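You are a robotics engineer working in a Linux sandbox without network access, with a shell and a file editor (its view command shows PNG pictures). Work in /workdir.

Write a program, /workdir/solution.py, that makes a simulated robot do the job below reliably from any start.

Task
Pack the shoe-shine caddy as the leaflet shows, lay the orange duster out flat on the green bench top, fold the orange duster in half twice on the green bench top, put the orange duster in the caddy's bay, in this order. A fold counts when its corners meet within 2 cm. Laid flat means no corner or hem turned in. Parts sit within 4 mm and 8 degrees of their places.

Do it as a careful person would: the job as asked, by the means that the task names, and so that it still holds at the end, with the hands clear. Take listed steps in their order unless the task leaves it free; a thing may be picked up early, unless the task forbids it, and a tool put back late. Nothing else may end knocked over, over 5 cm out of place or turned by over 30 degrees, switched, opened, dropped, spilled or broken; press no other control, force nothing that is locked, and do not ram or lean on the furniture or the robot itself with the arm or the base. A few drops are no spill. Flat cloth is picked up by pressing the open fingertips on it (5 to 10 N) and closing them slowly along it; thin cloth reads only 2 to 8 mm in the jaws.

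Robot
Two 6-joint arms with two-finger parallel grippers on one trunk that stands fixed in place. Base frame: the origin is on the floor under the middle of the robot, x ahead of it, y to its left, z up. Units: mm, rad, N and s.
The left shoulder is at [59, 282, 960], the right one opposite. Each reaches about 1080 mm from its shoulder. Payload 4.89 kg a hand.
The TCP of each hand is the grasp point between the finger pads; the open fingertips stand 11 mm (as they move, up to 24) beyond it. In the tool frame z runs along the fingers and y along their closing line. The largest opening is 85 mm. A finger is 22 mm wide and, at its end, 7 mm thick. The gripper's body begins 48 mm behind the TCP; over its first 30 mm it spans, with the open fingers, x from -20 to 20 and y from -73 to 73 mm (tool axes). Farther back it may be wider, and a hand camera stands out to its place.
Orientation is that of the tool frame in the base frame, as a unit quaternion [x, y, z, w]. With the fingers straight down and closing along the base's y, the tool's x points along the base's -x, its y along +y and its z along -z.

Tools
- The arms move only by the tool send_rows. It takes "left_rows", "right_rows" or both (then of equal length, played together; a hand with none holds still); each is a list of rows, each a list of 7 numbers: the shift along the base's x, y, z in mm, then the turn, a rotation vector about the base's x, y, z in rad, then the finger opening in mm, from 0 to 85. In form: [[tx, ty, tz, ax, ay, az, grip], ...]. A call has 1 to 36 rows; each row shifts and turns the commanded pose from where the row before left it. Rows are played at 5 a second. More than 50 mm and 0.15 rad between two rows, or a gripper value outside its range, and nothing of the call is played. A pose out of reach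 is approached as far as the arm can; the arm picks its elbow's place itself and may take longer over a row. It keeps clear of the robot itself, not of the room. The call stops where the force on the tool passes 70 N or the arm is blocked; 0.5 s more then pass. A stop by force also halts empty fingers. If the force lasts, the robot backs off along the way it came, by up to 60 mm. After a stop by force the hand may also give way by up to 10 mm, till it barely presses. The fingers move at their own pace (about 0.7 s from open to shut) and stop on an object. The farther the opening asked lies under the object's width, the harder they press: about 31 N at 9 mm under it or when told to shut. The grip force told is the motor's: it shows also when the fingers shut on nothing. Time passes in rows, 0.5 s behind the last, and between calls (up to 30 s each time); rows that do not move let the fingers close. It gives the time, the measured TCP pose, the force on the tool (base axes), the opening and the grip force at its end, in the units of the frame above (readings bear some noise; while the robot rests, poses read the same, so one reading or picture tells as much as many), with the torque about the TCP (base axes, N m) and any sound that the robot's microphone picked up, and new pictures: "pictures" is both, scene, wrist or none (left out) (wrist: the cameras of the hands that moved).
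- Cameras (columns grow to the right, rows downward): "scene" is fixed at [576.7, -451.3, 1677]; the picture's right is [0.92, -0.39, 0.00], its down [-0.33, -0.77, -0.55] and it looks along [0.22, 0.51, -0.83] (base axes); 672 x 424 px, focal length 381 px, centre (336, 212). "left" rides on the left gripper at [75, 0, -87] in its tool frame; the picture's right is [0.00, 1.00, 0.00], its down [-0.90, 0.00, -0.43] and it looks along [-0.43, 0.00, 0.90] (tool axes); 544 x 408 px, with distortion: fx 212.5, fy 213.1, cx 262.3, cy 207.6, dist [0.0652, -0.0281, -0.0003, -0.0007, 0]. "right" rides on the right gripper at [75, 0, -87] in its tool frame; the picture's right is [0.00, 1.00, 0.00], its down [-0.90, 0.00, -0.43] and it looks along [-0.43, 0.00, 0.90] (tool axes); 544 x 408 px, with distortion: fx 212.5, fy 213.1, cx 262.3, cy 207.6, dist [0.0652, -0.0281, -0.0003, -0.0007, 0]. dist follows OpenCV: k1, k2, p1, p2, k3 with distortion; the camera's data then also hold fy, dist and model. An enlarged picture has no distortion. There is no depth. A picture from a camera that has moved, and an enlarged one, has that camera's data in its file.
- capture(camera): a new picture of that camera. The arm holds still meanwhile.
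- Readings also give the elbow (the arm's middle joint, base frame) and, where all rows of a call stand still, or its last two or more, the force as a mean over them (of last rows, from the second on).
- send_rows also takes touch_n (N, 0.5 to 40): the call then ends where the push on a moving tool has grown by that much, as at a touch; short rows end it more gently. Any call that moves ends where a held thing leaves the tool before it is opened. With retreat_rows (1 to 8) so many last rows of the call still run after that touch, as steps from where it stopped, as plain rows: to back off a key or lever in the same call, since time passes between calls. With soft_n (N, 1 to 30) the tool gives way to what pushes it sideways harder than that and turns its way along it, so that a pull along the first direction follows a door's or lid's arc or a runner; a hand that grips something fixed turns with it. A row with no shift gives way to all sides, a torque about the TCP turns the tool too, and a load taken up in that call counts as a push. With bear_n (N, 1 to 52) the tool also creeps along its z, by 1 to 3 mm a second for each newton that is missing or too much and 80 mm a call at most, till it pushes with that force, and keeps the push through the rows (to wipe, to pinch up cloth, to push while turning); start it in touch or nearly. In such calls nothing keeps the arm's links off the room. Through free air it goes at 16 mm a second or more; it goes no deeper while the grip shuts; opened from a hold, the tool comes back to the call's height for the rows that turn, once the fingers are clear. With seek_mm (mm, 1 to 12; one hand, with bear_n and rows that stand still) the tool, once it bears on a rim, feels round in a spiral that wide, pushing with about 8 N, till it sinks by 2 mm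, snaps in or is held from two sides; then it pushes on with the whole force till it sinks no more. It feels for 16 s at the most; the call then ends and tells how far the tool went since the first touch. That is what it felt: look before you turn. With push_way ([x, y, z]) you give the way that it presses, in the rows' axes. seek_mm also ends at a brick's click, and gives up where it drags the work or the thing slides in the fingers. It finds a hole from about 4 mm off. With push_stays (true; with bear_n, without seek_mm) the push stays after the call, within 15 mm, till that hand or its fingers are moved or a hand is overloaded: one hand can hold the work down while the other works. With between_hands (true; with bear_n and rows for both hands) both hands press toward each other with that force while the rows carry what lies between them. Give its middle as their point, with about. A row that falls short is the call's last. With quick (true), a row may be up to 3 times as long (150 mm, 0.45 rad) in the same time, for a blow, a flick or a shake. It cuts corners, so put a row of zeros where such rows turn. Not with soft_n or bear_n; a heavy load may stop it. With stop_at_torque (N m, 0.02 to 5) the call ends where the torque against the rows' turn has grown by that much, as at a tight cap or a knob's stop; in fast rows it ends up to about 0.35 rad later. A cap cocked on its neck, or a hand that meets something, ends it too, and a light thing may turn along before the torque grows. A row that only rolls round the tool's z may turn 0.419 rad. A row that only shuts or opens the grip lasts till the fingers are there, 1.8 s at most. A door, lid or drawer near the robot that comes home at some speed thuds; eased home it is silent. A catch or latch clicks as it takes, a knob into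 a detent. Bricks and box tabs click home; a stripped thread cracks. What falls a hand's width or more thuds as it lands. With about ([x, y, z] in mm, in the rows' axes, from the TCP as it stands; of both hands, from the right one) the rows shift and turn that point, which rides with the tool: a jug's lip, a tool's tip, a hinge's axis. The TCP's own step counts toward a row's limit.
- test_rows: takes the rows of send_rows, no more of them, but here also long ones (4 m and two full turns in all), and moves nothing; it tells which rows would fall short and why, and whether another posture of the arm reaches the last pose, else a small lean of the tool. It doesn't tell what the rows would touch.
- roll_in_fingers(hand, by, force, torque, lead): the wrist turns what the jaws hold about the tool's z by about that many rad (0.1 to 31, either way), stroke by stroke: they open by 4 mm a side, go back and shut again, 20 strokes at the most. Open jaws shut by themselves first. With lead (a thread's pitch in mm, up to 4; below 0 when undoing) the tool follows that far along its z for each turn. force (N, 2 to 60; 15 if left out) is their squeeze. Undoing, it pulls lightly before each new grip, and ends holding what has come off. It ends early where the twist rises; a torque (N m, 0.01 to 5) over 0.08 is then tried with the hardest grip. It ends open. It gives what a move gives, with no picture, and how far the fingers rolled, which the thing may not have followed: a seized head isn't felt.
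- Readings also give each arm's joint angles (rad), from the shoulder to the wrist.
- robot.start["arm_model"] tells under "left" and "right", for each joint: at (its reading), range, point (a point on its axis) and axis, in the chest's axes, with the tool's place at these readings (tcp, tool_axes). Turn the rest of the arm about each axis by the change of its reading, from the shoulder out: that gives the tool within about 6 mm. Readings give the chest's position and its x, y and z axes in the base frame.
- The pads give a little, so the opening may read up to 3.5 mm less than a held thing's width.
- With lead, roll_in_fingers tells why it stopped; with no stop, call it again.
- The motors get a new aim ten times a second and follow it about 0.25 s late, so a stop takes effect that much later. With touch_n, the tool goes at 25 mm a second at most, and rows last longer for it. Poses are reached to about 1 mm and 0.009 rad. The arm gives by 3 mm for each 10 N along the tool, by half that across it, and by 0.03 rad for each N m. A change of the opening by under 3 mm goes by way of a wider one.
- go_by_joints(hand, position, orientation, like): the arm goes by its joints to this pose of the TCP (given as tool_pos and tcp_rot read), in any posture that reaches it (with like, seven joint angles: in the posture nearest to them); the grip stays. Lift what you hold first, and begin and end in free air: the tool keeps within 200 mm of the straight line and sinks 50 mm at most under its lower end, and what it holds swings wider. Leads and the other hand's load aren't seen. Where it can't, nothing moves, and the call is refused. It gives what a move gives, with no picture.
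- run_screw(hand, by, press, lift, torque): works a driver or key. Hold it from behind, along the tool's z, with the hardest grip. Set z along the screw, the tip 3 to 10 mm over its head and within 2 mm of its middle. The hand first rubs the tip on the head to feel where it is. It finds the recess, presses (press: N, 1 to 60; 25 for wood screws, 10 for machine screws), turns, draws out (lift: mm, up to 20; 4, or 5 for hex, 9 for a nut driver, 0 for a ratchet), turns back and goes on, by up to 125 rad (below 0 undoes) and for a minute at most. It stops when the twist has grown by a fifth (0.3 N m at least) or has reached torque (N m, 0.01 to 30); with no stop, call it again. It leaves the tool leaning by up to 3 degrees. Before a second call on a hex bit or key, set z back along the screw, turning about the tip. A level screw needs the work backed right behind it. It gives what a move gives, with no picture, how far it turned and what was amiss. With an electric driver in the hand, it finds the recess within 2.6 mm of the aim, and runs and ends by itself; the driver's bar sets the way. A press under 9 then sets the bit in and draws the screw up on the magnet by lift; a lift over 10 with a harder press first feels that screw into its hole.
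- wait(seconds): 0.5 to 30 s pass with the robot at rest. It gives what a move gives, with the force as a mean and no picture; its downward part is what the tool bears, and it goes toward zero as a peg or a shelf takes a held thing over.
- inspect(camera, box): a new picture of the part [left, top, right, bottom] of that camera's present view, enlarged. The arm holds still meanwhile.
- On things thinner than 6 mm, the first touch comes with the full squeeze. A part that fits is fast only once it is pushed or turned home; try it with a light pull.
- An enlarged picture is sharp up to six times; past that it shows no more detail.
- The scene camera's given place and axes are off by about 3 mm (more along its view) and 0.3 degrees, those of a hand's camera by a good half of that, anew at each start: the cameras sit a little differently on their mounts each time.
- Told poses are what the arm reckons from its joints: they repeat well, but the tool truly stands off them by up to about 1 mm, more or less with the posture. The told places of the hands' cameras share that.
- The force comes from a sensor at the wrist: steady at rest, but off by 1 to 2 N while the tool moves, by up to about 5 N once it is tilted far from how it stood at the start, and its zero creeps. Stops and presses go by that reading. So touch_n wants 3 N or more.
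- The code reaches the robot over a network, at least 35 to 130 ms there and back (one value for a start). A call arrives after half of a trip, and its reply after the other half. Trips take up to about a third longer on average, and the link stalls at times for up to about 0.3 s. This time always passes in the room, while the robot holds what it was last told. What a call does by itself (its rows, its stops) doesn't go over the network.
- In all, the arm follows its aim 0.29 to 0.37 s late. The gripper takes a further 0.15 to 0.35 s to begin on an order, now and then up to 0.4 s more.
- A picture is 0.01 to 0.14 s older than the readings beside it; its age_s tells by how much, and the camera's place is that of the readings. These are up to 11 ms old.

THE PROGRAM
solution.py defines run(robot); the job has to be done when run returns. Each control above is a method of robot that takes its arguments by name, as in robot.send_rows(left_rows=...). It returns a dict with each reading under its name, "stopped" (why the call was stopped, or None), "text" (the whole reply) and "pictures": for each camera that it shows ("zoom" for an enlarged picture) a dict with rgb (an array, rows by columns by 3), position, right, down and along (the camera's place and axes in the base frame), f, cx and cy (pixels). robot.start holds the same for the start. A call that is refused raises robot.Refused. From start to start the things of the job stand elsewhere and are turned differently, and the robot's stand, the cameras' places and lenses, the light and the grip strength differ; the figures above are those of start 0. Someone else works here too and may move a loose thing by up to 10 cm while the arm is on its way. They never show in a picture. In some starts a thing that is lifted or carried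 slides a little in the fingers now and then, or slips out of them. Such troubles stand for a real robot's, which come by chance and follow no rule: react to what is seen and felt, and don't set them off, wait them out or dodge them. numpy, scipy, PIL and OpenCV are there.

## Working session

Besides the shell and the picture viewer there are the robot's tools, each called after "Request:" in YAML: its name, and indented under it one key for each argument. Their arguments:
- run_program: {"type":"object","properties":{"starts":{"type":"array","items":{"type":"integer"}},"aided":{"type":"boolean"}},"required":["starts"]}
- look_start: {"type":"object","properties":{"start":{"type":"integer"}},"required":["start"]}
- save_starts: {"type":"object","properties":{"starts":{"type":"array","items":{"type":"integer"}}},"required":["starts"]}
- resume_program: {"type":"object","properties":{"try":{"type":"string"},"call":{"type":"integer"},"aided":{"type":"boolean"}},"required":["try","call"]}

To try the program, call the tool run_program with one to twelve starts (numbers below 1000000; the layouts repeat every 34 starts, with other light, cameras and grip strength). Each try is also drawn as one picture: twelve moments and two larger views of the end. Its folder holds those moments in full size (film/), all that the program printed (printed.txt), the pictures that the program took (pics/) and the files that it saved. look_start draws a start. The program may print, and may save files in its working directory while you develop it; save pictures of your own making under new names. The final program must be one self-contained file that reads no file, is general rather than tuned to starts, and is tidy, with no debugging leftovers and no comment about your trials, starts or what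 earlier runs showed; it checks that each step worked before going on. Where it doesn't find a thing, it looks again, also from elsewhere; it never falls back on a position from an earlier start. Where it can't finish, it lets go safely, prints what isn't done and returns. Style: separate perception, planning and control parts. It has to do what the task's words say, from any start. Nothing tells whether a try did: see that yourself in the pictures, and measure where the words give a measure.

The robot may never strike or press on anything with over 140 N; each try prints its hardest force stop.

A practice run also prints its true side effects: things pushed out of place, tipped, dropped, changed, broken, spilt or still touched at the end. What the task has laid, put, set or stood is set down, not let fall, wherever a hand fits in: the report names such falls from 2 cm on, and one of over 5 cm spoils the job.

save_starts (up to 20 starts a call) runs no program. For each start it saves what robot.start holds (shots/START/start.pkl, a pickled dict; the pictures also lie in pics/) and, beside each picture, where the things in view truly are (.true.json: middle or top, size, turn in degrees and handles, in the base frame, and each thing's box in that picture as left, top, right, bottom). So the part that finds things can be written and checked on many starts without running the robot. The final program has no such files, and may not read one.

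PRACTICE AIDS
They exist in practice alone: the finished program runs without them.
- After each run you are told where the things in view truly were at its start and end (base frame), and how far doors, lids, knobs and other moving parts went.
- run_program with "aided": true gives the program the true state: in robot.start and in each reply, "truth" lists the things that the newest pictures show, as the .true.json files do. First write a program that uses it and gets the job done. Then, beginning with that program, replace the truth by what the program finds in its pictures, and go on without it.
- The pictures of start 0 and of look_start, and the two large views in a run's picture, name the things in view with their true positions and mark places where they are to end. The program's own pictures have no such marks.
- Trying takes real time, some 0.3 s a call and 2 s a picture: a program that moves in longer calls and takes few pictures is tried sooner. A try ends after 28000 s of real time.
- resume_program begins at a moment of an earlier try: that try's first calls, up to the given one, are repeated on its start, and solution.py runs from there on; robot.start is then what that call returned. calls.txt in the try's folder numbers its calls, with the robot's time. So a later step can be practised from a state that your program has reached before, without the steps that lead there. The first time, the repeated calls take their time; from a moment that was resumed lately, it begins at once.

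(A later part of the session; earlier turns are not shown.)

```bash
cd /workdir; wc -l src/*.py; cat src/f_cloth_plan.py
```

```text
    19 src/a_head.py
   255 src/b_geom.py
   125 src/b_shapes.py
   150 src/c1_see.py
   261 src/c2_things.py
   204 src/c2_z_stray.py
   293 src/c3_cloth.py
    76 src/d_arm.py
   415 src/e_plan.py
   466 src/f_cloth_plan.py
   103 src/g_control.py
   189 src/h_work.py
   225 src/i_pack.py
   370 src/j_cloth.py
    17 src/z_main.py
  3168 total


# ======================================================================================
# Planning: the duster
# ======================================================================================

SIDES = {"left": 1.0, "right": -1.0}
CLOTH_Z = BENCH_Z + 2
ROLL_TILL = 24.0


def fingers_at(arm, point, yaw, width=0.0, lean=(0.0, 0.0), level=False):
    """The pose with the fingertips at a point, leant outward no more than the reach asks for; or None.
    With level, it leans only so that both fingertips stay equally high."""
    outward = unit((point - arm.base)[:2])
    way = heading(yaw) * np.sign(heading(yaw) @ outward) if level else outward
    for extra in np.arange(0, 0.62 if level else 1.1, 0.05):
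        pose = Pose(np.zeros(3), yaw, lean + extra * way)
        low_corner = FINGER_HALF * abs(pose.rot[2, 0]) * UP
        pose = pose.moved(point + low_corner - fingertip(width) * pose.rot[:, 2])
        if arm.reaches(pose) and arm.solve(pose)[0][2] > 0.42:
            return pose
    return None


def tip_of(pose, width=0.0):
    return pose.pos + fingertip(width) * pose.rot[:, 2]


def paths_are_clear(arms, scene, paths, width, margin=4.0):
    """Whether hands that go through their poses in step keep clear of each other and of the things."""
    if any(pose is None for path in paths.values() for pose in path):
        return False
    fixed = [(frame, piece) for frame, piece in scene.things() + scene.room() + TRUNK if piece not in (BENCH_TOP, BAY)]
    for poses in zip(*paths.values()):
        poses = dict(zip(paths, poses))
        for hand, pose in poses.items():
            second = arms[other(hand)]
            pieces = arm_pieces(second, poses.get(other(hand)) or parked_pose(second, scene))
            crowded = np.linalg.norm((pose.pos - second.base)[:2]) < 315
            if crowded or clearance(arms[hand], pose, width, fixed + pieces) < margin:
                return False
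    return True


def leaning_cost(paths):
    return sum(max(pose.lean @ pose.lean for pose in path) for path in paths.values())


@dataclass(frozen=True, eq=False)
class Pinch:
    """A hold on the duster: the jaws close along `inward`, from a hem or fold at `edge` into the cloth."""
    edge: np.ndarray
    inward: np.ndarray
    opening: float = 36.0
    outside: float = 0.0  # how far beyond the edge the outer pad comes down
    force: float = 7.0
    step: float = 0.0  # how much lower the outer fingertip has to be, to touch the bench beside a stack
    z: float = CLOTH_Z

    def roll(self, opening):
        return self.step / (max(opening, ROLL_TILL) + 7)

    @property
    def taken(self):
        """The length of cloth that ends up between the pads."""
        return self.opening - self.outside

    def poses(self, arm):
        """The poses that set the open fingertips on it, the camera on one side or the other."""
        point = at(self.edge + (self.opening / 2 - self.outside) * self.inward, self.z)
        yaws = (wound(arm, Pose(point, angle_of(self.inward) + turn)).yaw for turn in (np.pi / 2, -np.pi / 2))
        poses = (fingers_at(arm, point, yaw, self.opening, self.roll(self.opening) * self.inward, True) for yaw in yaws)
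        return [pose for pose in poses if pose and hover(arm, pose)]


@dataclass
class Handling:
    """One hand or two pinch the duster and take it along their paths."""
    pinches: dict
    grips: dict
    paths: dict
    cost: float

    @property
    def force(self):
        return max(pinch.force for pinch in self.pinches.values())

    @property
    def way(self):
        return next(iter(self.pinches.values())).inward

    @property
    def turn(self):
        hand = next(iter(self.grips))
        return self.paths[hand][-1].yaw - self.grips[hand].yaw


def by_ease(plans):
    return sorted(filter(None, plans), key=lambda plan: plan.cost)


def easiest(plans):
    return next(iter(by_ease(plans)), None)


def best_handling(arms, scene, pinches, paths_for, width=0.0, near=None):
    """The easiest way to take these pinches along paths_for(grips), or None. It may be told where the hands are."""
    handlings = []
    for poses in itertools.product(*(pinch.poses(arms[hand]) for hand, pinch in pinches.items())):
        grips = dict(zip(pinches, poses))
        paths = paths_for(grips)
        whole = {hand: [hover(arms[hand], grips[hand]), grips[hand], *paths[hand]] for hand in grips}
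        if paths_are_clear(arms, scene, whole, max(width, *(pinch.opening for pinch in pinches.values()))):
            cost = sum(6 * grips[hand].lean @ grips[hand].lean + max(strain(arms[hand], pose) for pose in path) / 8
                       + (near[hand].turn_to(grips[hand]) + np.linalg.norm(near[hand].pos - grips[hand].pos) / 300 if near else 0)
                       for hand, path in whole.items())
            handlings.append(Handling(pinches, grips, paths, cost + leaning_cost(paths)))
    return easiest(handlings)


@dataclass(frozen=True, eq=False)
class Site:
    """A free square of the bench, on which the duster is drawn out."""
    middle: np.ndarray
    yaw: float

    # Where the fingertips pass as they draw it toward the robot: ahead of the middle, and over the bench.
    # They sink slowly while the lower hem lands, so that it trails and is not tucked under.
    DRAW = ((210, 285), (200, 255), (120, 215), (35, 172), (-35, 95), (-95, 14))

    def point(self, ahead, left, height):
        return at(self.middle + turn2(self.yaw) @ (ahead, left), BENCH_Z + height)

    def paths(self, arms, yaws, span, stations):
        """Each hand's poses through some stations, the two a span apart."""
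        return {hand: [fingers_at(arms[hand], self.point(ahead, SIDES[hand] * span / 2, height), yaw)
                       for ahead, height in stations] for hand, yaw in yaws.items()}


def find_site(arms, scene, near):
    """The best site on which both hands can do the whole work, rather on the side of `near`; or None."""
    half = DUSTER_SIDE / 2
    rim = Prism(half, half, 0, 0).rim(0)[:, :2]
    rim = np.linspace(rim, np.roll(rim, 1, 0), 7).reshape(-1, 2)
    roomy = []
    for middle in Grid(scene.bench + (half + 13, half), scene.bench + BENCH_SIZE - half, 25.0).points(0)[..., :2].reshape(-1, 2):
        for yaw in (-0.5, -0.25, 0.0, 0.25, 0.5) if abs(middle[1]) < 560 and 400 < middle[0] < 900 else ():
            points = middle + rim @ turn2(yaw).T
            if scene.on_bench(points, 32).all():
                points = np.c_[points, np.full(len(points), BENCH_Z + 10)]
                room = min(piece.distance(into(frame, points)).min() for frame, piece in scene.things())
                if room > 35:
                    roomy.append((Site(middle, yaw), room))

    def cost(site, room):
        far = max(np.linalg.norm((site.point(half, SIDES[hand] * half, 0) - arms[hand].base)[:2]) for hand in HANDS)
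        close = min(np.linalg.norm((site.point(-half, y, 0) - arm.base)[:2]) for arm in arms.values() for y in (-half, 0, half))
        from_edge = min(site.point(-half, y, 0)[0] for y in (-half, half)) - scene.bench[0]
        across = scene.side_of(site.middle) != scene.side_of(near)
        return ((max(far - 830, 0) / 100) ** 2 + (max(355 - close, 0) / 50) ** 2 + (max(90 - room, 0) / 50) ** 2
                + (max(65 - from_edge, 0) / 35) ** 2 + 1.5 * across + site.yaw ** 2)

    def workable(site):
        yaws = {hand: site.yaw - SIDES[hand] * np.pi / 2 for hand in HANDS}
        corners = {hand: site.point(half + 18, SIDES[hand] * half, 0)[:2] for hand in HANDS}
        return (all(Pinch(corner, unit(site.middle - corner)).poses(arms[hand]) for hand, corner in corners.items())
                and paths_are_clear(arms, scene, site.paths(arms, yaws, DUSTER_SIDE, site.DRAW), 40, 15))

    def leads_on(site):
        return plan_first_fold(arms, scene, site, Duster.oblong(site.middle, heading(site.yaw), DUSTER_SIDE, DUSTER_SIDE))

    by_side = {}
    for site, _ in sorted(roomy, key=lambda one: cost(*one)):
        by_side.setdefault(scene.side_of(site.middle), []).append(site)
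    queues = [filter(workable, sites) for sites in by_side.values()]
    return next((site for queue in 5 * queues for site in itertools.islice(queue, 3) if leads_on(site)), None)


def corner_pinches(corner, toward):
    """Pinches at a corner, the best first, each with the way of the hem that leads from it toward a point."""
    if corner.before @ corner.after > 0.5 or corner.score < 0.15:
        along = left_of(corner.inward) * np.sign(left_of(corner.inward) @ (toward - corner.tip))
        return [(Pinch(corner.tip, corner.inward, opening), along) for opening in (44.0, 54.0)]
    hems = [turn2(turn) @ corner.inward for turn in (np.pi / 4, -np.pi / 4)]
    inward, along = sorted(hems, key=lambda hem: hem @ (toward - corner.tip))
    pinches = (Pinch(corner.tip + ALONG_HEM * along, inward), Pinch(corner.tip, corner.inward, 44.0),
               Pinch(corner.tip + ALONG_HEM * inward, along))
    return [(pinch, along) for pinch in pinches]


def plan_spread(arms, scene, site, left, right, misses):
    """Lift the duster by two corners till it hangs over the site, and draw it out there.
    A hand that has missed a corner tries another pinch."""
    pinches, hems = {}, {}
    for hand, corner, second in (("left", left, right), ("right", right, left)):
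        within_reach = [one for one in corner_pinches(corner, second.tip) if one[0].poses(arms[hand])]
        if not within_reach:
            return None
        pinches[hand], hems[hand] = within_reach[misses[hand] % len(within_reach)]

    def paths_for(grips):
        tips = {hand: tip_of(pose)[:2] for hand, pose in grips.items()}
        middle, line = (tips["left"] + tips["right"]) / 2, tips["left"] - tips["right"]
        turn = wrap(site.yaw + np.pi / 2 - angle_of(line))
        turns = {hand: turn + wrap(angle_of(line) - angle_of(-SIDES[hand] * hems[hand])) for hand in HANDS}
        goal = site.point(site.DRAW[0][0], 0, 0)[:2]
        lift = {hand: [fingers_at(arms[hand], at(middle + share * (goal - middle) + SIDES[hand] * turn2(share * turn) @ line / 2,
                                                 BENCH_Z + height), grips[hand].yaw + share * turns[hand])
                       for share, height in ((0, 60), (0.1, 200), (0.3, 290), (0.55, 300), (0.8, 300))] for hand in HANDS}
        draw = site.paths(arms, {hand: grips[hand].yaw + turns[hand] for hand in HANDS}, np.linalg.norm(line), site.DRAW)
        return {hand: lift[hand] + draw[hand] for hand in HANDS}

    return best_handling(arms, scene, pinches, paths_for)


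def pair_promise(duster, a, b):
    """How likely two tips are to be the ends of one hem, and to leave the duster flat when spread."""
    distance = np.linalg.norm(a.tip - b.tip)
    if distance < 95:
        return 0.0
    ends = [np.linalg.norm(duster.outline - corner.tip, axis=1).argmin() for corner in (a, b)]
    around = abs(wrap(ends[0] - ends[1], len(duster.outline)))
    one_hem = abs(around - DUSTER_SIDE) < 25 and distance > 0.85 * around
    return ((0.06 + a.score) * (0.06 + b.score) * min(distance / 180, 1.0)
            * (3.0 if one_hem else 0.05 if distance > DUSTER_SIDE + 15 else 1.0))


def plan_spreads(arms, scene, site, duster, misses, sideways):
    """Two-handed spreads that can be done, the most promising first. The far corners are liked best:
    they trailed in the last spread, and to draw the duster out by them turns it over.
    Taken sideways instead, it lands on another hem."""
    def promise(a, b):
        trailing = np.clip(((a.tip + b.tip) / 2 - duster.middle) @ heading(site.yaw) / 130, -1, 1)
        liking = 8.0 ** -abs(trailing) if sideways else (8.0 if duster.open else 2.0) ** trailing
        return pair_promise(duster, a, b) * (1 + 0.4 * unit(a.tip - b.tip) @ across) * liking

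    across = left_of(heading(site.yaw))
    pairs = [(a, b) for a, b in itertools.permutations(duster.corners[:8], 2)
             if unit(a.tip - b.tip) @ across > -0.3 and promise(a, b) > 0]
    pairs.sort(key=lambda pair: -promise(*pair))
    beside = scene.side_of(duster.middle) == scene.side_of(site.middle)
    return filter(None, (plan_spread(arms, scene, site, *pair, misses) for pair in pairs[:24] if beside))


def plan_move(arms, scene, site, pinch):
    """Take the duster up with one hand and draw it out over the site, passing over the bay if need be.
    Drawn across the site's near half, it lies best for both hands."""
    def handling(hand, start, end):
        points = [at(pinch.edge, BENCH_Z + 80), at(pinch.edge, BENCH_Z + 330)]
        sides = scene.side_of(pinch.edge), scene.side_of(site.middle)
        if sides[0] != sides[1]:
            points += [out_of(scene.caddy, (-120, 190 * side, 400)) for side in (sides[0], 0, sides[1])]
        points += [site.point(*np.add(start, share * np.subtract(end, start)), height)
                   for share, height in ((0, 370), (0.3, 230), (0.62, 110), (1, 14))]
        pans = np.array([angle_of(point - arms[hand].base) for point in points])
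        return best_handling(arms, scene, {hand: pinch}, lambda grips: {
            hand: [fingers_at(arms[hand], point, grips[hand].yaw + pan) for point, pan in zip(points, pans - pans[0])]})

    inner = -np.sign(site.middle[1])
    draws = [((-20, -100 * inner), (-60, 100 * inner))] + [((70, y * inner), (-110, y * inner)) for y in (70, 0, -70)]
    return next(filter(None, (easiest(handling(hand, *draw) for hand in HANDS) for draw in draws)), None)


def plan_lowering(arms, scene, site, hand, start):
    """Poses that lay down what hangs from a hand: on the site if it can, else close by, else none."""
    tip = tip_of(start)
    inward = unit((arms[hand].base - tip)[:2])
    goals = [site.point(-60, aside * SIDES[hand], 0) for aside in (0, 70, 130)] + [tip[:2] + 60 * inward, tip]
    paths = ([fingers_at(arms[hand], at(xy, z), start.yaw) for xy, z in
              (((tip[:2] + goal[:2]) / 2, tip[2]), (goal, BENCH_Z + 70), (goal, scene.floor_at(goal) + 14))] for goal in goals)
    return next((path for path in paths if paths_are_clear(arms, scene, {hand: path}, 40)), [start])


STROKE = dict(shut=12.0, wide=84.0, clear=2.0, force=6.0)


def plan_strokes(arms, scene, rims, outward, near=None, z=CLOTH_Z):
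    """Each hand holds the duster down with one fingertip while the other, just clear of it,
    strokes what is curled up or turned in out to a point of the rim; or None."""
    shut, wide = STROKE["shut"], STROKE["wide"]
    pinches = {hand: Pinch(rim, -outward, shut, shut - wide, STROKE["force"], step=-STROKE["clear"], z=z)
               for hand, rim in rims.items()}
    shift = at((wide - shut) / 2 * outward, fingertip(wide) - fingertip(shut))
    return best_handling(arms, scene, pinches, lambda grips: {hand: [grip.moved(shift)] for hand, grip in grips.items()}, wide, near)


def plan_stroke(arms, scene, rim, outward, z=CLOTH_Z, near=None):
    """One stroke by either hand, aslant if need be; or None."""
    plans = (easiest(plan_strokes(arms, scene, {hand: rim}, turn2(slant) @ outward, near, z) for hand in HANDS)
             for slant in (0, 0.4, -0.4, 0.8, -0.8))
    return next(filter(None, plans), None)


def plan_turn(arms, scene, pinches, length, style):
    """Turn the pinched hem over like a page, to lie so far from where it is; or None."""
    def path(hand, grip):
        pinch = pinches[hand]
        radius = length / 2 - pinch.taken
        for share in np.linspace(0, 1, 9)[1:]:
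            ahead = length / 2 - radius * np.cos(np.pi * share) - style["short"] * share
            height = style["low"] * share + style["high"] * radius * np.sin(np.pi * share)
            yield fingers_at(arms[hand], at(pinch.edge + ahead * pinch.inward, CLOTH_Z + height), grip.yaw,
                             lean=-style["pitch"] * share * pinch.inward)

    return best_handling(arms, scene, pinches, lambda grips: {hand: list(path(hand, grip)) for hand, grip in grips.items()})


FIRST = dict(opening=36.0, pitch=0.0, low=10.0, short=12.0, high=0.8)


def plan_first_fold(arms, scene, site, duster):
    """Both hands take the far corners over to the near ones, if that leaves the rest within reach; or None."""
    far = np.argmax(duster.side_middles @ heading(site.yaw))
    right, left, *near = np.roll(duster.tips, -far, 0)
    along, way = unit(left - right), unit(sum(near) - left - right)
    pinches = {"left": Pinch(left - ALONG_HEM * along, way), "right": Pinch(right + ALONG_HEM * along, way)}
    fold = plan_turn(arms, scene, pinches, DUSTER_SIDE, FIRST)
    halved = Duster.oblong(duster.middle + DUSTER_SIDE / 4 * way, way, DUSTER_SIDE / 2, DUSTER_SIDE)
    return fold if fold and any(plan_second_folds(arms, scene, halved, -way)) else None


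TURN = dict(opening=48.0, outside=5.0, force=14.0, pitch=0.8, low=12.0, short=5.0, high=0.85, shift=12.0, step=2.0)


def plan_second_folds(arms, scene, duster, spine):
    """One hand takes both layers at a short end and turns it over.
    Gives the ways to do so that leave the bay within reach; first that with the new fold toward the caddy."""
    def handling(hand, start, end):
        pinch = Pinch(start + TURN["shift"] * spine, unit(end - start), TURN["opening"], TURN["outside"], TURN["force"], step=TURN["step"])
        return plan_turn(arms, scene, {hand: pinch}, np.linalg.norm(end - start), TURN)

    def leads_on(fold):
        along = left_of(fold.way) * np.sign(left_of(fold.way) @ spine)
        return plan_next_push(arms, scene, Packet(duster.middle + DUSTER_SIDE / 4 * fold.way, np.array([along, -fold.way])))

    ends = sorted(duster.side_middles[int(duster.sides[1] < duster.sides[0])::2], key=lambda end: abs(into(scene.caddy, at(end, 0))[1]))
    folds = (easiest(handling(hand, *pair) for hand in HANDS) for pair in (ends, ends[::-1]))
    return filter(leads_on, filter(None, folds))


GRIP_DEPTH = 40.0  # how far in from its tip the fingers take a corner that overhangs the bench
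OVERHANG = 42.0
STOW = dict(slant=0.9, lean=0.8)


@dataclass(frozen=True, eq=False)
class Scoop:
    """A flat hold on a corner that overhangs the bench: one finger goes under it, the other comes down on it."""
    hand: str
    point: np.ndarray  # where the lower fingertip stays as the jaws shut
    yaw: float
    lean: np.ndarray

    WIDE = 85.0

    def pose(self, width, back=0.0, height=0.0):
        pose = Pose(at(self.point - back * unit(self.lean), BENCH_Z + 8 + height), self.yaw, self.lean)
        return pose.moved(pose.rot @ (0, np.sign(pose.rot[2, 1]) * width / 2, -fingertip(width)))

    @property
    def approach(self):
        """The open hand's poses: above, beside and beneath the corner, and lifting it."""
        deep = -46 - 25 / np.tan(np.linalg.norm(self.lean))
        return [self.pose(self.WIDE, back, height) for back, height in ((60, 50), (60, deep), (0, deep), (0, 0))]


def plan_scoops(arms, scene, packet):
    """The flat holds on the loose corner that are within reach, the best first."""
    slab = (frame_at(at(scene.bench, BENCH_Z)), Prism.box((0, FAR), (-FAR, FAR), (-FAR, 0)))
    tip, inward = packet.corners[0], packet.inward
    for aslant, lean, hand, side in itertools.product((0, -0.3, 0.3), (1.35, 1.2), HANDS, (1, -1)):
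        arm, way = arms[hand], turn2(aslant) @ inward
        yaw = wound(arm, Pose(at(tip - 200 * way, 0), angle_of(way) + side * np.pi / 2)).yaw
        point = np.minimum(tip + GRIP_DEPTH * inward, (scene.bench[0] - 4 - FINGER_HALF * abs(way[1]), np.inf))
        scoop = Scoop(hand, point, yaw, lean * way)
        if ((point - tip) @ inward > 0.75 * GRIP_DEPTH
                and all(clearance(arm, pose, scoop.WIDE, [slab, *TRUNK]) > 1 and strain(arm, pose) < 3 for pose in scoop.approach)
                and paths_are_clear(arms, scene, {hand: scoop.approach}, scoop.WIDE, 10)):
            yield scoop


def plan_stow(arms, scene, packet):
    """Take the packet by its loose corner, which overhangs the bench.
    Gives that hold, and the poses that carry it to the bay and draw it out there, square to the walls; or None."""
    inward, hanging = packet.inward, DUSTER_SIDE / np.sqrt(2) - GRIP_DEPTH

    def path(scoop, turn, low):
        arm, lean = arms[scoop.hand], STOW["lean"] * unit(scoop.lean)
        end = out_of(scene.caddy, at(BAY.middle, 0))[:2] + turn2(turn) @ (scoop.point - packet.middle)
        draw = [at(end + STOW["slant"] * min(height - low, hanging) * turn2(turn) @ inward, BENCH_Z + CADDY_FLOOR + height)
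                for height in (hanging + 75, hanging + 9, hanging / 2, low)]
        spokes = np.linspace(scoop.point + 0.6 * hanging * inward, draw[0][:2], 5)[[0, 0, 1, 2, 3]] - arm.base[:2]
        swing = [at(arm.base[:2] + max(np.linalg.norm(spoke), radius) * unit(spoke), z)
                 for spoke, radius, z in zip(spokes, (330, 350, 420, 450, 450), [BENCH_Z + 0.9 * hanging] + 4 * [draw[0][2]])]
        points = [at(scoop.point + 8 * inward, BENCH_Z + 40), *swing, *draw]
        return [fingers_at(arm, point, scoop.yaw + share * turn, lean=turn2(share * turn) @ lean)
                for point, share in zip(points, (0, 0, 0, 0.3, 0.6, 0.9, 1, 1, 1, 1))]

    turns = sorted(wrap(yaw_of(scene.caddy) + np.arange(4) * np.pi / 2 - angle_of(packet.folds[0])), key=abs)
    scoops = list(itertools.islice(plan_scoops(arms, scene, packet), 4))
    plans = ((scoop, path(scoop, turn, low)) for turn in turns for scoop in scoops for low in (34, 39))
    return next(((scoop, poses) for scoop, poses in plans if paths_are_clear(arms, scene, {scoop.hand: poses}, 27)
                 and max(strain(arms[scoop.hand], pose) for pose in poses) < 3), None)


@dataclass
class Push:
    """Two open fingers behind one of its folds turn the packet about its middle and shift it."""
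    packet: Packet
    behind: np.ndarray
    turn: float
    shift: np.ndarray

    OPENING = 80.0

    @property
    def result(self):
        return self.packet.moved(self.turn, self.shift)

    @property
    def askew(self):
        """How far from between the fingers the push has to bear, for the packet to follow them."""
        slips = wrap(angle_of(self.shift) - angle_of(-self.behind) - np.array([0, self.turn]))
        twist = 0.15 * DUSTER_SIDE ** 2 / 4 * self.turn / (1 + np.linalg.norm(self.shift))
        return (np.abs(DUSTER_SIDE / 4 * np.sin(slips) + twist) / np.maximum(np.cos(slips), 0.01)).max()

    def handling(self, arms, scene):
        """The easiest way to do it, or None."""
        def point(share, back):
            return (self.packet.middle + share * self.shift
                    + (DUSTER_SIDE / 4 + FINGER_HALF + back) * turn2(share * self.turn) @ self.behind)

        def paths_for(grips):
            stations = [(share, 0, 0) for share in np.linspace(0, 1, 7)] + [(1, 15, 0), (1, 20, 50)]
            return {hand: [fingers_at(arms[hand], at(point(share, back), CLOTH_Z + height), grip.yaw + share * self.turn,
                                      self.OPENING, level=True) for share, back, height in stations]
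                    for hand, grip in grips.items()}

        pinch = Pinch(point(0, 16), left_of(self.behind), self.OPENING, self.OPENING / 2)
        return easiest(best_handling(arms, scene, {hand: pinch}, paths_for) for hand in HANDS)


def plan_last_push(arms, scene, packet):
    """A push that leaves the loose corner overhanging the bench's front edge, at a spot from which
    the packet can be stowed even if it ends a little off; or None."""
    spine, pushes = packet.folds[0], []
    for lead, aside in itertools.product((0.5, 0.25, 0.0), np.arange(-150, 151, 25)):
        turn = wrap(lead * np.sign(cross2(*packet.folds[::-1])) - angle_of(spine))
        push = Push(packet, spine, turn, np.array([scene.bench[0] - OVERHANG - packet.moved(turn, 0).corners[0, 0], aside]))
        if push.askew < 32 and scene.on_bench(push.result.corners + (OVERHANG + 60, 0), 20).all():
            pushes.append((max(push.askew, 20) - 30 * lead + abs(aside) / 50, push))
    for _, push in sorted(pushes, key=lambda one: one[0]):
        ends = (push.result.moved(turn, (-5, aside)) for turn, aside in ((0, -25), (0.1, -15), (0, 0), (-0.1, 15), (0, 25)))
        if all(plan_stow(arms, scene, end) for end in ends) and push.handling(arms, scene):
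            return push
    return None


def plan_next_push(arms, scene, packet):
    """The last push, or else one along the bench's edge after which that can be done; or None."""
    if last := plan_last_push(arms, scene, packet):
        return last
    pushes = (Push(packet, packet.folds[1], 0.0, -length * packet.folds[1]) for length in (60, 120, 180, 240))
    return next((push for push in pushes if plan_last_push(arms, scene, push.result.moved(0, 15 * packet.folds[1]))
                 and push.handling(arms, scene)), None)
```

```bash
cd /workdir; cat src/j_cloth.py
```

```text
# ======================================================================================
# The job: the duster
# ======================================================================================

class ClothHands:
    """What the hands do with cloth: pinch, carry, release, wipe and pat."""

    def __init__(self, place):
        self.place, self.hands, self.arms = place, place.hands, place.arms
        self.misses = dict.fromkeys(HANDS, 0)  # pinches in a row that each hand has lost
        self.unloaded = {}  # the force on each hand before it last came down

    def press_down(self, openings, force, **options):
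        for _ in range(3):
            self.hands.work_jaws({hand: [opening] * 4 for hand, opening in openings.items()},
                                 bear_n=force, push_way=DOWN, **options)
            if min(self.hands.force(hand)[2] for hand in openings) > 0.6 * force:
                break

    def set_on(self, handling):
        """Bring the fingertips down on the cloth, and press."""
        hands, grips = self.hands, handling.grips
        openings = {hand: pinch.opening for hand, pinch in handling.pinches.items()}
        self.place.bring({hand: hover(self.arms[hand], grip) for hand, grip in grips.items()}, max(openings.values()))
        hands.move({hand: [grip.moved(25 * UP)] for hand, grip in grips.items()}, opening=openings, rest=2)
        self.unloaded = {hand: hands.force(hand) for hand in grips}
        hands.move({hand: [grip.moved(3 * UP)] for hand, grip in grips.items()}, step=8, touch_n=10)
        self.press_down(openings, handling.force)

    def slide_jaws(self, handling, last, step):
        """Change the openings while pressing down. The inner fingertips stay where they are."""
        count = 1 + int(min(abs(pinch.opening - last) for pinch in handling.pinches.values()) / step)
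        rows = {}
        for hand, pinch in handling.pinches.items():
            widths = np.linspace(pinch.opening, last, count)
            rows[hand] = np.array([[*pinch.inward * (a - b) / 2, fingertip(b) - fingertip(a),
                                    *left_of(pinch.inward) * (pinch.roll(a) - pinch.roll(b)), 0, b]
                                   for a, b in zip(widths, widths[1:])])
        self.hands.send(rows, bear_n=handling.force, push_way=DOWN)

    def take(self, handling):
        """Press the open fingertips on the cloth and close them along it."""
        hands, grips = self.hands, handling.grips
        note("plan", None, handling)
        self.set_on(handling)
        self.slide_jaws(handling, 9.0, 3.3)
        hands.work_jaws({hand: [0] for hand in grips})
        for _ in range(3):
            if min(hands.squeeze(hand) for hand in grips) < 12:
                hands.send({hand: np.tile([0, 0, 0.4, 0, 0, 0, 0], (4, 1)) for hand in grips})
        note("pinched", None, handling)
        self.check_hold(grips)

    def push(self, handling):
        """Set the open fingers down beside the cloth, just clear of the bench, and lead them along their path."""
        ((hand, grip),) = handling.grips.items()
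        self.place.travel(hand, hover(self.arms[hand], grip), handling.pinches[hand].opening)
        self.place.follow({hand: [grip.moved(25 * UP)]})
        self.place.follow({hand: [grip]}, step=8, touch_n=6)
        self.place.follow(handling.paths, step=12, rest=1)

    def scoop_up(self, scoop):
        """Slip a finger under the overhanging corner, and bring the other one down on it."""
        hands, hand = self.hands, scoop.hand
        above, beside, *beneath = scoop.approach
        self.place.travel(hand, above, scoop.WIDE)
        self.place.follow({hand: [beside]}, step=25, rest=1)
        self.place.follow({hand: beneath}, step=10, touch_n=8)
        widths = np.linspace(scoop.WIDE, 8, 10)
        rows = [[*scoop.pose(b).pos - scoop.pose(a).pos, 0, 0, 0, b] for a, b in zip(widths, widths[1:])]
        hands.send({hand: np.array(rows)})
        hands.work_jaws({hand: [0]})
        note("scooped", None, scoop)
        self.check_hold([hand])

    def weigh(self, handling):
        """Lift a little, and let go again if more than cloth hangs from the jaws."""
        hands, (hand,) = self.hands, handling.grips
        low = hands.pose(hand)
        hands.move({hand: [low.moved(12 * UP)]}, step=6, rest=3)
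        note("weighed", None, hands.force(hand) - self.unloaded[hand])
        if np.linalg.norm(hands.force(hand) - self.unloaded[hand]) > 3.5:
            hands.move({hand: [low.moved(2 * UP)]}, step=5)
            hands.work_jaws({hand: [40, 40]})
            raise Trouble("the jaws caught something else with it")

    def stroke(self, handling):
        if handling:
            self.set_on(handling)
            self.slide_jaws(handling, STROKE["wide"], 6.0)
            self.draw_back(handling.grips)

    def stroke_on(self, rims, outward, z=CLOTH_Z):
        """Stroke out what the hands have just let go."""
        self.stroke(plan_strokes(self.arms, self.place.scene, rims, outward, {hand: self.hands.pose(hand) for hand in rims}, z))

    def stroke_out(self, rim, outward, depth, z=CLOTH_Z):
        """Stroke out a flap that falls short of a point of the rim by so much."""
        for back in (0,) if depth < 27 else (min(2 * depth - 45, 35), 0):
            near = {hand: self.hands.pose(hand) for hand in HANDS}
            self.stroke(plan_stroke(self.arms, self.place.scene, rim - back * outward, outward, z, near))

    def check_hold(self, hands):
        empty = [hand for hand in hands if not self.hands.holds(hand)]
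        for hand in empty:
            self.misses[hand] += 1
        if empty:
            raise Trouble("it is not in the jaws")

    def carry(self, paths, step=35):
        try:
            self.place.follow(paths, step=step, rest=2)
        finally:
            self.check_hold(paths)

    def draw_back(self, hands):
        """Draw the fingers back along themselves."""
        poses = {hand: self.hands.pose(hand) for hand in hands}
        self.hands.move({hand: [pose.moved(-50 * pose.rot[:, 2])] for hand, pose in poses.items()}, step=17)

    def release(self, hands):
        self.hands.work_jaws({hand: [27, 27] for hand in hands})
        self.draw_back(hands)

    def unpinch(self, handling):
        """Open the jaws as they were closed, so that the ruck between them lies down again, and lift them."""
        hands, rows = self.hands, {}
        for hand, pinch in handling.pinches.items():
            inward = turn2(hands.pose(hand).yaw - handling.grips[hand].yaw) @ pinch.inward
            rows[hand] = np.array([[*-inward * pinch.opening / 8, 0, 0, 0, 0, share * pinch.opening]
                                   for share in (0.3, 0.55, 0.8, 1.05)])
        hands.send(rows)
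        hands.move({hand: [hands.pose(hand).moved(30 * UP)] for hand in rows}, step=15)
        for hand in rows:
            self.place.rise(hand, 60)

    def let_go(self, site):
        """Set down whatever the jaws still hold, and lift the hands clear."""
        hands = self.hands
        if holding := [hand for hand in HANDS if hands.holds(hand)]:
            hand = max(holding, key=hands.width)
            hands.work_jaws({other(hand): [40, 40]})
            if hands.pose(hand).pos[2] > BENCH_Z + 70:
                self.place.rise(other(hand), 60)
                self.place.park(other(hand))
                hands.move({hand: plan_lowering(self.arms, self.place.scene, site, hand, hands.pose(hand))}, step=35, rest=2)
        hands.work_jaws({hand: [40, 40] for hand in HANDS})
        for hand in HANDS:
            if hands.pose(hand).pos[2] < BENCH_Z + 100:
                self.place.rise(hand, 80)


class Folder:
    """Lays the duster flat, folds it twice and puts it in the bay."""

    ROUNDS, SPREADS = 10, 24

    def __init__(self, place):
        self.place, self.hands, self.scene, self.arms = place, place.hands, place.scene, place.arms
        self.cloth = ClothHands(place)
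        self.expected = out_of(self.scene.caddy, (-30, 290, 0))[:2]
        self.site = None
        self.slack = 0.0  # a fold is judged less strictly each time that it has to be done over

    def look(self, thickness=2.0):
        """Find the duster, first where it should be."""
        spots = [self.expected] + [out_of(self.scene.caddy, (x, y, 0))[:2] for x, y in
                                   ((-30, 290), (-30, -290), (-60, 0), (-30, 560), (220, 400), (-30, -480), (220, -380))]
        for spot in spots:
            for distance in (420, 490):
                hand = self.place.nearer_hand(spot)
                aim = spot + 0.1 * distance * unit(self.arms[hand].base[:2] - spot)
                sights = self.place.look(hand, aim, distance) or self.place.look(other(hand), aim, distance)
                duster = find_duster(sights[0], self.scene, self.scene.floor_at(spot) + thickness) if sights else None
                if duster is None:
                    break
                self.expected = spot = duster.middle
                if duster.whole or distance > 420:
                    note("seen", None, duster)
                    return duster
        raise Trouble("the duster is not to be seen")

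    def recover(self, trouble):
        print(f"duster: {trouble}; looking again")
        self.cloth.let_go(self.site)

    def stretch(self, yaws, station):
        """Draw the hands apart till the cloth between them is taut; gives their span then."""
        hands, site = self.hands, self.site
        across = at(left_of(heading(site.yaw)), 0)

        def span():
            return (tip_of(hands.pose("left")) - tip_of(hands.pose("right"))) @ across

        def pull():
            return (hands.force("right") - hands.force("left")) @ across / 2

        slack = pull()
        for _ in range(6):
            paths = site.paths(self.arms, yaws, min(span() + 90, 375), [station])
            if span() > 370 or not paths_are_clear(self.arms, self.scene, paths, 0):
                break
            hands.move(paths, step=2.5, touch_n=3)
            hands.work_jaws({hand: [0, 0, 0] for hand in HANDS})
            self.cloth.check_hold(HANDS)
            if pull() - slack > 1.5:
                return span() - (pull() - slack - 1.0) / 0.6
        return span()

    def spread(self, handling):
        site, cloth = self.site, self.cloth
        cloth.take(handling)
        cloth.carry({hand: path[:1 - len(site.DRAW)] for hand, path in handling.paths.items()})
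        self.expected, cloth.misses = site.middle, dict.fromkeys(HANDS, 0)
        yaws = {hand: path[-1].yaw for hand, path in handling.paths.items()}
        span = self.stretch(yaws, site.DRAW[0])
        draws = (site.paths(self.arms, yaws, width, site.DRAW) for width in np.arange(span, 90, -20))
        planned = {hand: path[-len(site.DRAW):] for hand, path in handling.paths.items()}
        cloth.carry(next((paths for paths in draws if paths_are_clear(self.arms, self.scene, paths, 30)), planned))
        outward = -heading(site.yaw)
        rims = {hand: tip_of(self.hands.pose(hand))[:2] + 42 * outward for hand in HANDS}
        cloth.release(HANDS)
        if span > 200:
            cloth.stroke_on(rims, outward)

    def move_over(self, duster):
        """Take the duster up by some spot of its edge, and draw it out over the site."""
        outline = duster.outline
        if not self.scene.side_of(duster.middle):
            self.place.check_caddy(self.place.nearer_hand(duster.middle))
        for tried, i in enumerate(self.place.chance.integers(len(outline), size=40)):
            inward = left_of(unit(outline[(i + 12) % len(outline)] - outline[i - 12]))
            edge = outline[i] + 1.5 * max(tried - 10, 0) * inward
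            pinch = Pinch(edge, inward, 50.0, z=self.scene.floor_at(edge) + 2)
            if handling := plan_move(self.arms, self.scene, self.site, pinch):
                self.cloth.take(handling)
                self.cloth.weigh(handling)
                self.cloth.carry(handling.paths)
                self.cloth.unpinch(handling)
                self.expected = self.site.middle
                return
        raise Trouble("it can't be taken up")

    def smooth_out(self, duster, any_flaw):
        """Stroke out the hems and corners that are turned in on top, as the near ones always are, or else any.
        What is tucked under comes on top when the duster is turned over."""
        for _ in range(2):
            flaws = [flaw for flaw in duster.flaws if flaw.depth > FLAT] if FLAT < duster.turned_in < 30 else []
            if not flaws or not all(any_flaw or flaw.way @ heading(self.site.yaw) < -0.3 or duster.flap_shows(flaw)
                                    for flaw in flaws if flaw.depth > max(flaw.depth for flaw in flaws) - 1):
                break
            flaw = max(flaws, key=lambda flaw: flaw.depth - 4 * flaw.way @ heading(self.site.yaw))
            note("flaw", None, flaw, self.site)
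            for rim, depth in flaw.spots:
                if depth > 0.7 * FLAT:
                    self.cloth.stroke_out(rim, flaw.way, depth)
            duster = self.look()
        return duster

    def flatten(self):
        """Spread and wipe the duster till it lies flat; gives the plan of its first fold."""
        best, stale, opened = 0.0, 0, 0
        for count in range(self.SPREADS):
            duster = self.look()
            self.site = self.site or find_site(self.arms, self.scene, duster.middle)
            if self.site is None:
                raise Trouble("there is no room to lay the duster out")
            try:
                duster = self.smooth_out(duster, opened > 1)
                flat = duster.turned_in <= FLAT + max(count - 10, 0) / 2 and self.scene.on_bench(duster.outline, 0).all()
                if flat and (fold := plan_first_fold(self.arms, self.scene, self.site, duster)):
                    return fold
                best, stale = (duster.share, 0) if duster.share > min(best + 0.03, 0.85) else (best, stale + 1)
                opened = (opened + 1) * duster.open
                spreads = plan_spreads(self.arms, self.scene, self.site, duster, self.cloth.misses, opened % 3 == 2)
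                spreads = list(itertools.islice(spreads, 1 + (stale == 2)))
                if spreads and stale < 4:
                    self.spread(spreads[-1])
                else:
                    best = 0.0
                    self.move_over(duster)
            except Trouble as trouble:
                self.recover(trouble)
        raise Trouble("the duster does not lie flat")

    def neaten(self, way, length, thickness):
        """Stroke out what is turned back at the side that has just been folded a way, and check the fold."""
        for last in (False, False, False, True):
            duster = self.look(thickness)
            note("neaten", None, duster, way, length, self)
            if duster.misfit(length, DUSTER_SIDE / 2) > 25:
                break
            rims, outward = duster.lanes(way)
            curls = [duster.curl(rim, outward) for rim in rims]
            if max(curls) < (20 if last else 14):
                if duster.is_folded(length, self.slack):
                    return duster
                break
            for rim, curl in zip(rims, curls):
                if curl >= 14 and not last:
                    self.cloth.stroke_out(rim, outward, curl, BENCH_Z + thickness)
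        raise Trouble("it is not folded neatly")

    def fold_once(self, fold):
        self.cloth.take(fold)
        self.cloth.carry(fold.paths, step=25)
        self.cloth.release(HANDS)
        self.cloth.stroke_on({hand: pinch.edge + DUSTER_SIDE * pinch.inward for hand, pinch in fold.pinches.items()}, fold.way, CLOTH_Z + 1)
        self.expected = self.expected + DUSTER_SIDE / 4 * fold.way
        return self.neaten(fold.way, DUSTER_SIDE, 4)

    def fold_again(self, duster, spine):
        """Fold the halved duster across its spine; gives the packet that it is then."""
        fold = next(plan_second_folds(self.arms, self.scene, duster, spine), None)
        if fold is None:
            raise Trouble("the second fold is out of reach")
        self.cloth.take(fold)
        self.cloth.carry(fold.paths, step=25)
        note("laid", None, fold)
        self.cloth.release(fold.paths)
        note("turned", None, fold, spine)
        self.expected = self.expected + DUSTER_SIDE / 4 * fold.way
        along = left_of(fold.way) * np.sign(left_of(fold.way) @ spine)
        return self.neaten(fold.way, DUSTER_SIDE / 2, 8).as_packet(np.array([along, -fold.way]))

    def push_to_edge(self, packet):
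        """Push the packet till its loose corner overhangs the bench; gives the plan that stows it from there."""
        for _ in range(4):
            push = plan_next_push(self.arms, self.scene, packet)
            if push is None:
                break
            self.cloth.push(push.handling(self.arms, self.scene))
            self.expected = push.result.middle
            duster = self.look(6)
            packet = duster.as_packet(push.result.folds)
            note("pushed", None, duster, packet, push)
            if duster.misfit(DUSTER_SIDE / 2, DUSTER_SIDE / 2) > 35:
                raise Trouble("it has come unfolded")
            if plan := plan_stow(self.arms, self.scene, packet):
                return plan
        raise Trouble("there is no way to the bay")

    def stow(self, packet):
        """Take the packet off the bench's edge, and lay it in the bay."""
        self.place.check_caddy(self.place.nearer_hand(self.scene.caddy[:2, 3]))
        scoop, path = self.push_to_edge(packet)
        self.cloth.scoop_up(scoop)
        self.cloth.carry({scoop.hand: path}, step=25)
        note("drawn", None, scoop)
        self.cloth.release([scoop.hand])
        self.expected = out_of(self.scene.caddy, at(BAY.middle, 0))[:2]
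        duster = self.look(8)
        note("stowed", None, scoop, path, duster, self)
        if not duster.lies_in_bay(self.scene.caddy):
            raise Trouble("it does not lie folded in the bay")

    def finish(self):
        for _ in range(self.ROUNDS):
            fold = self.flatten()
            note("flat")
            try:
                self.stow(self.fold_again(self.fold_once(fold), -fold.way))
                return
            except Trouble as trouble:
                self.recover(trouble)
                self.slack += 0.5
        raise Trouble("the duster is not folded in the bay")
```

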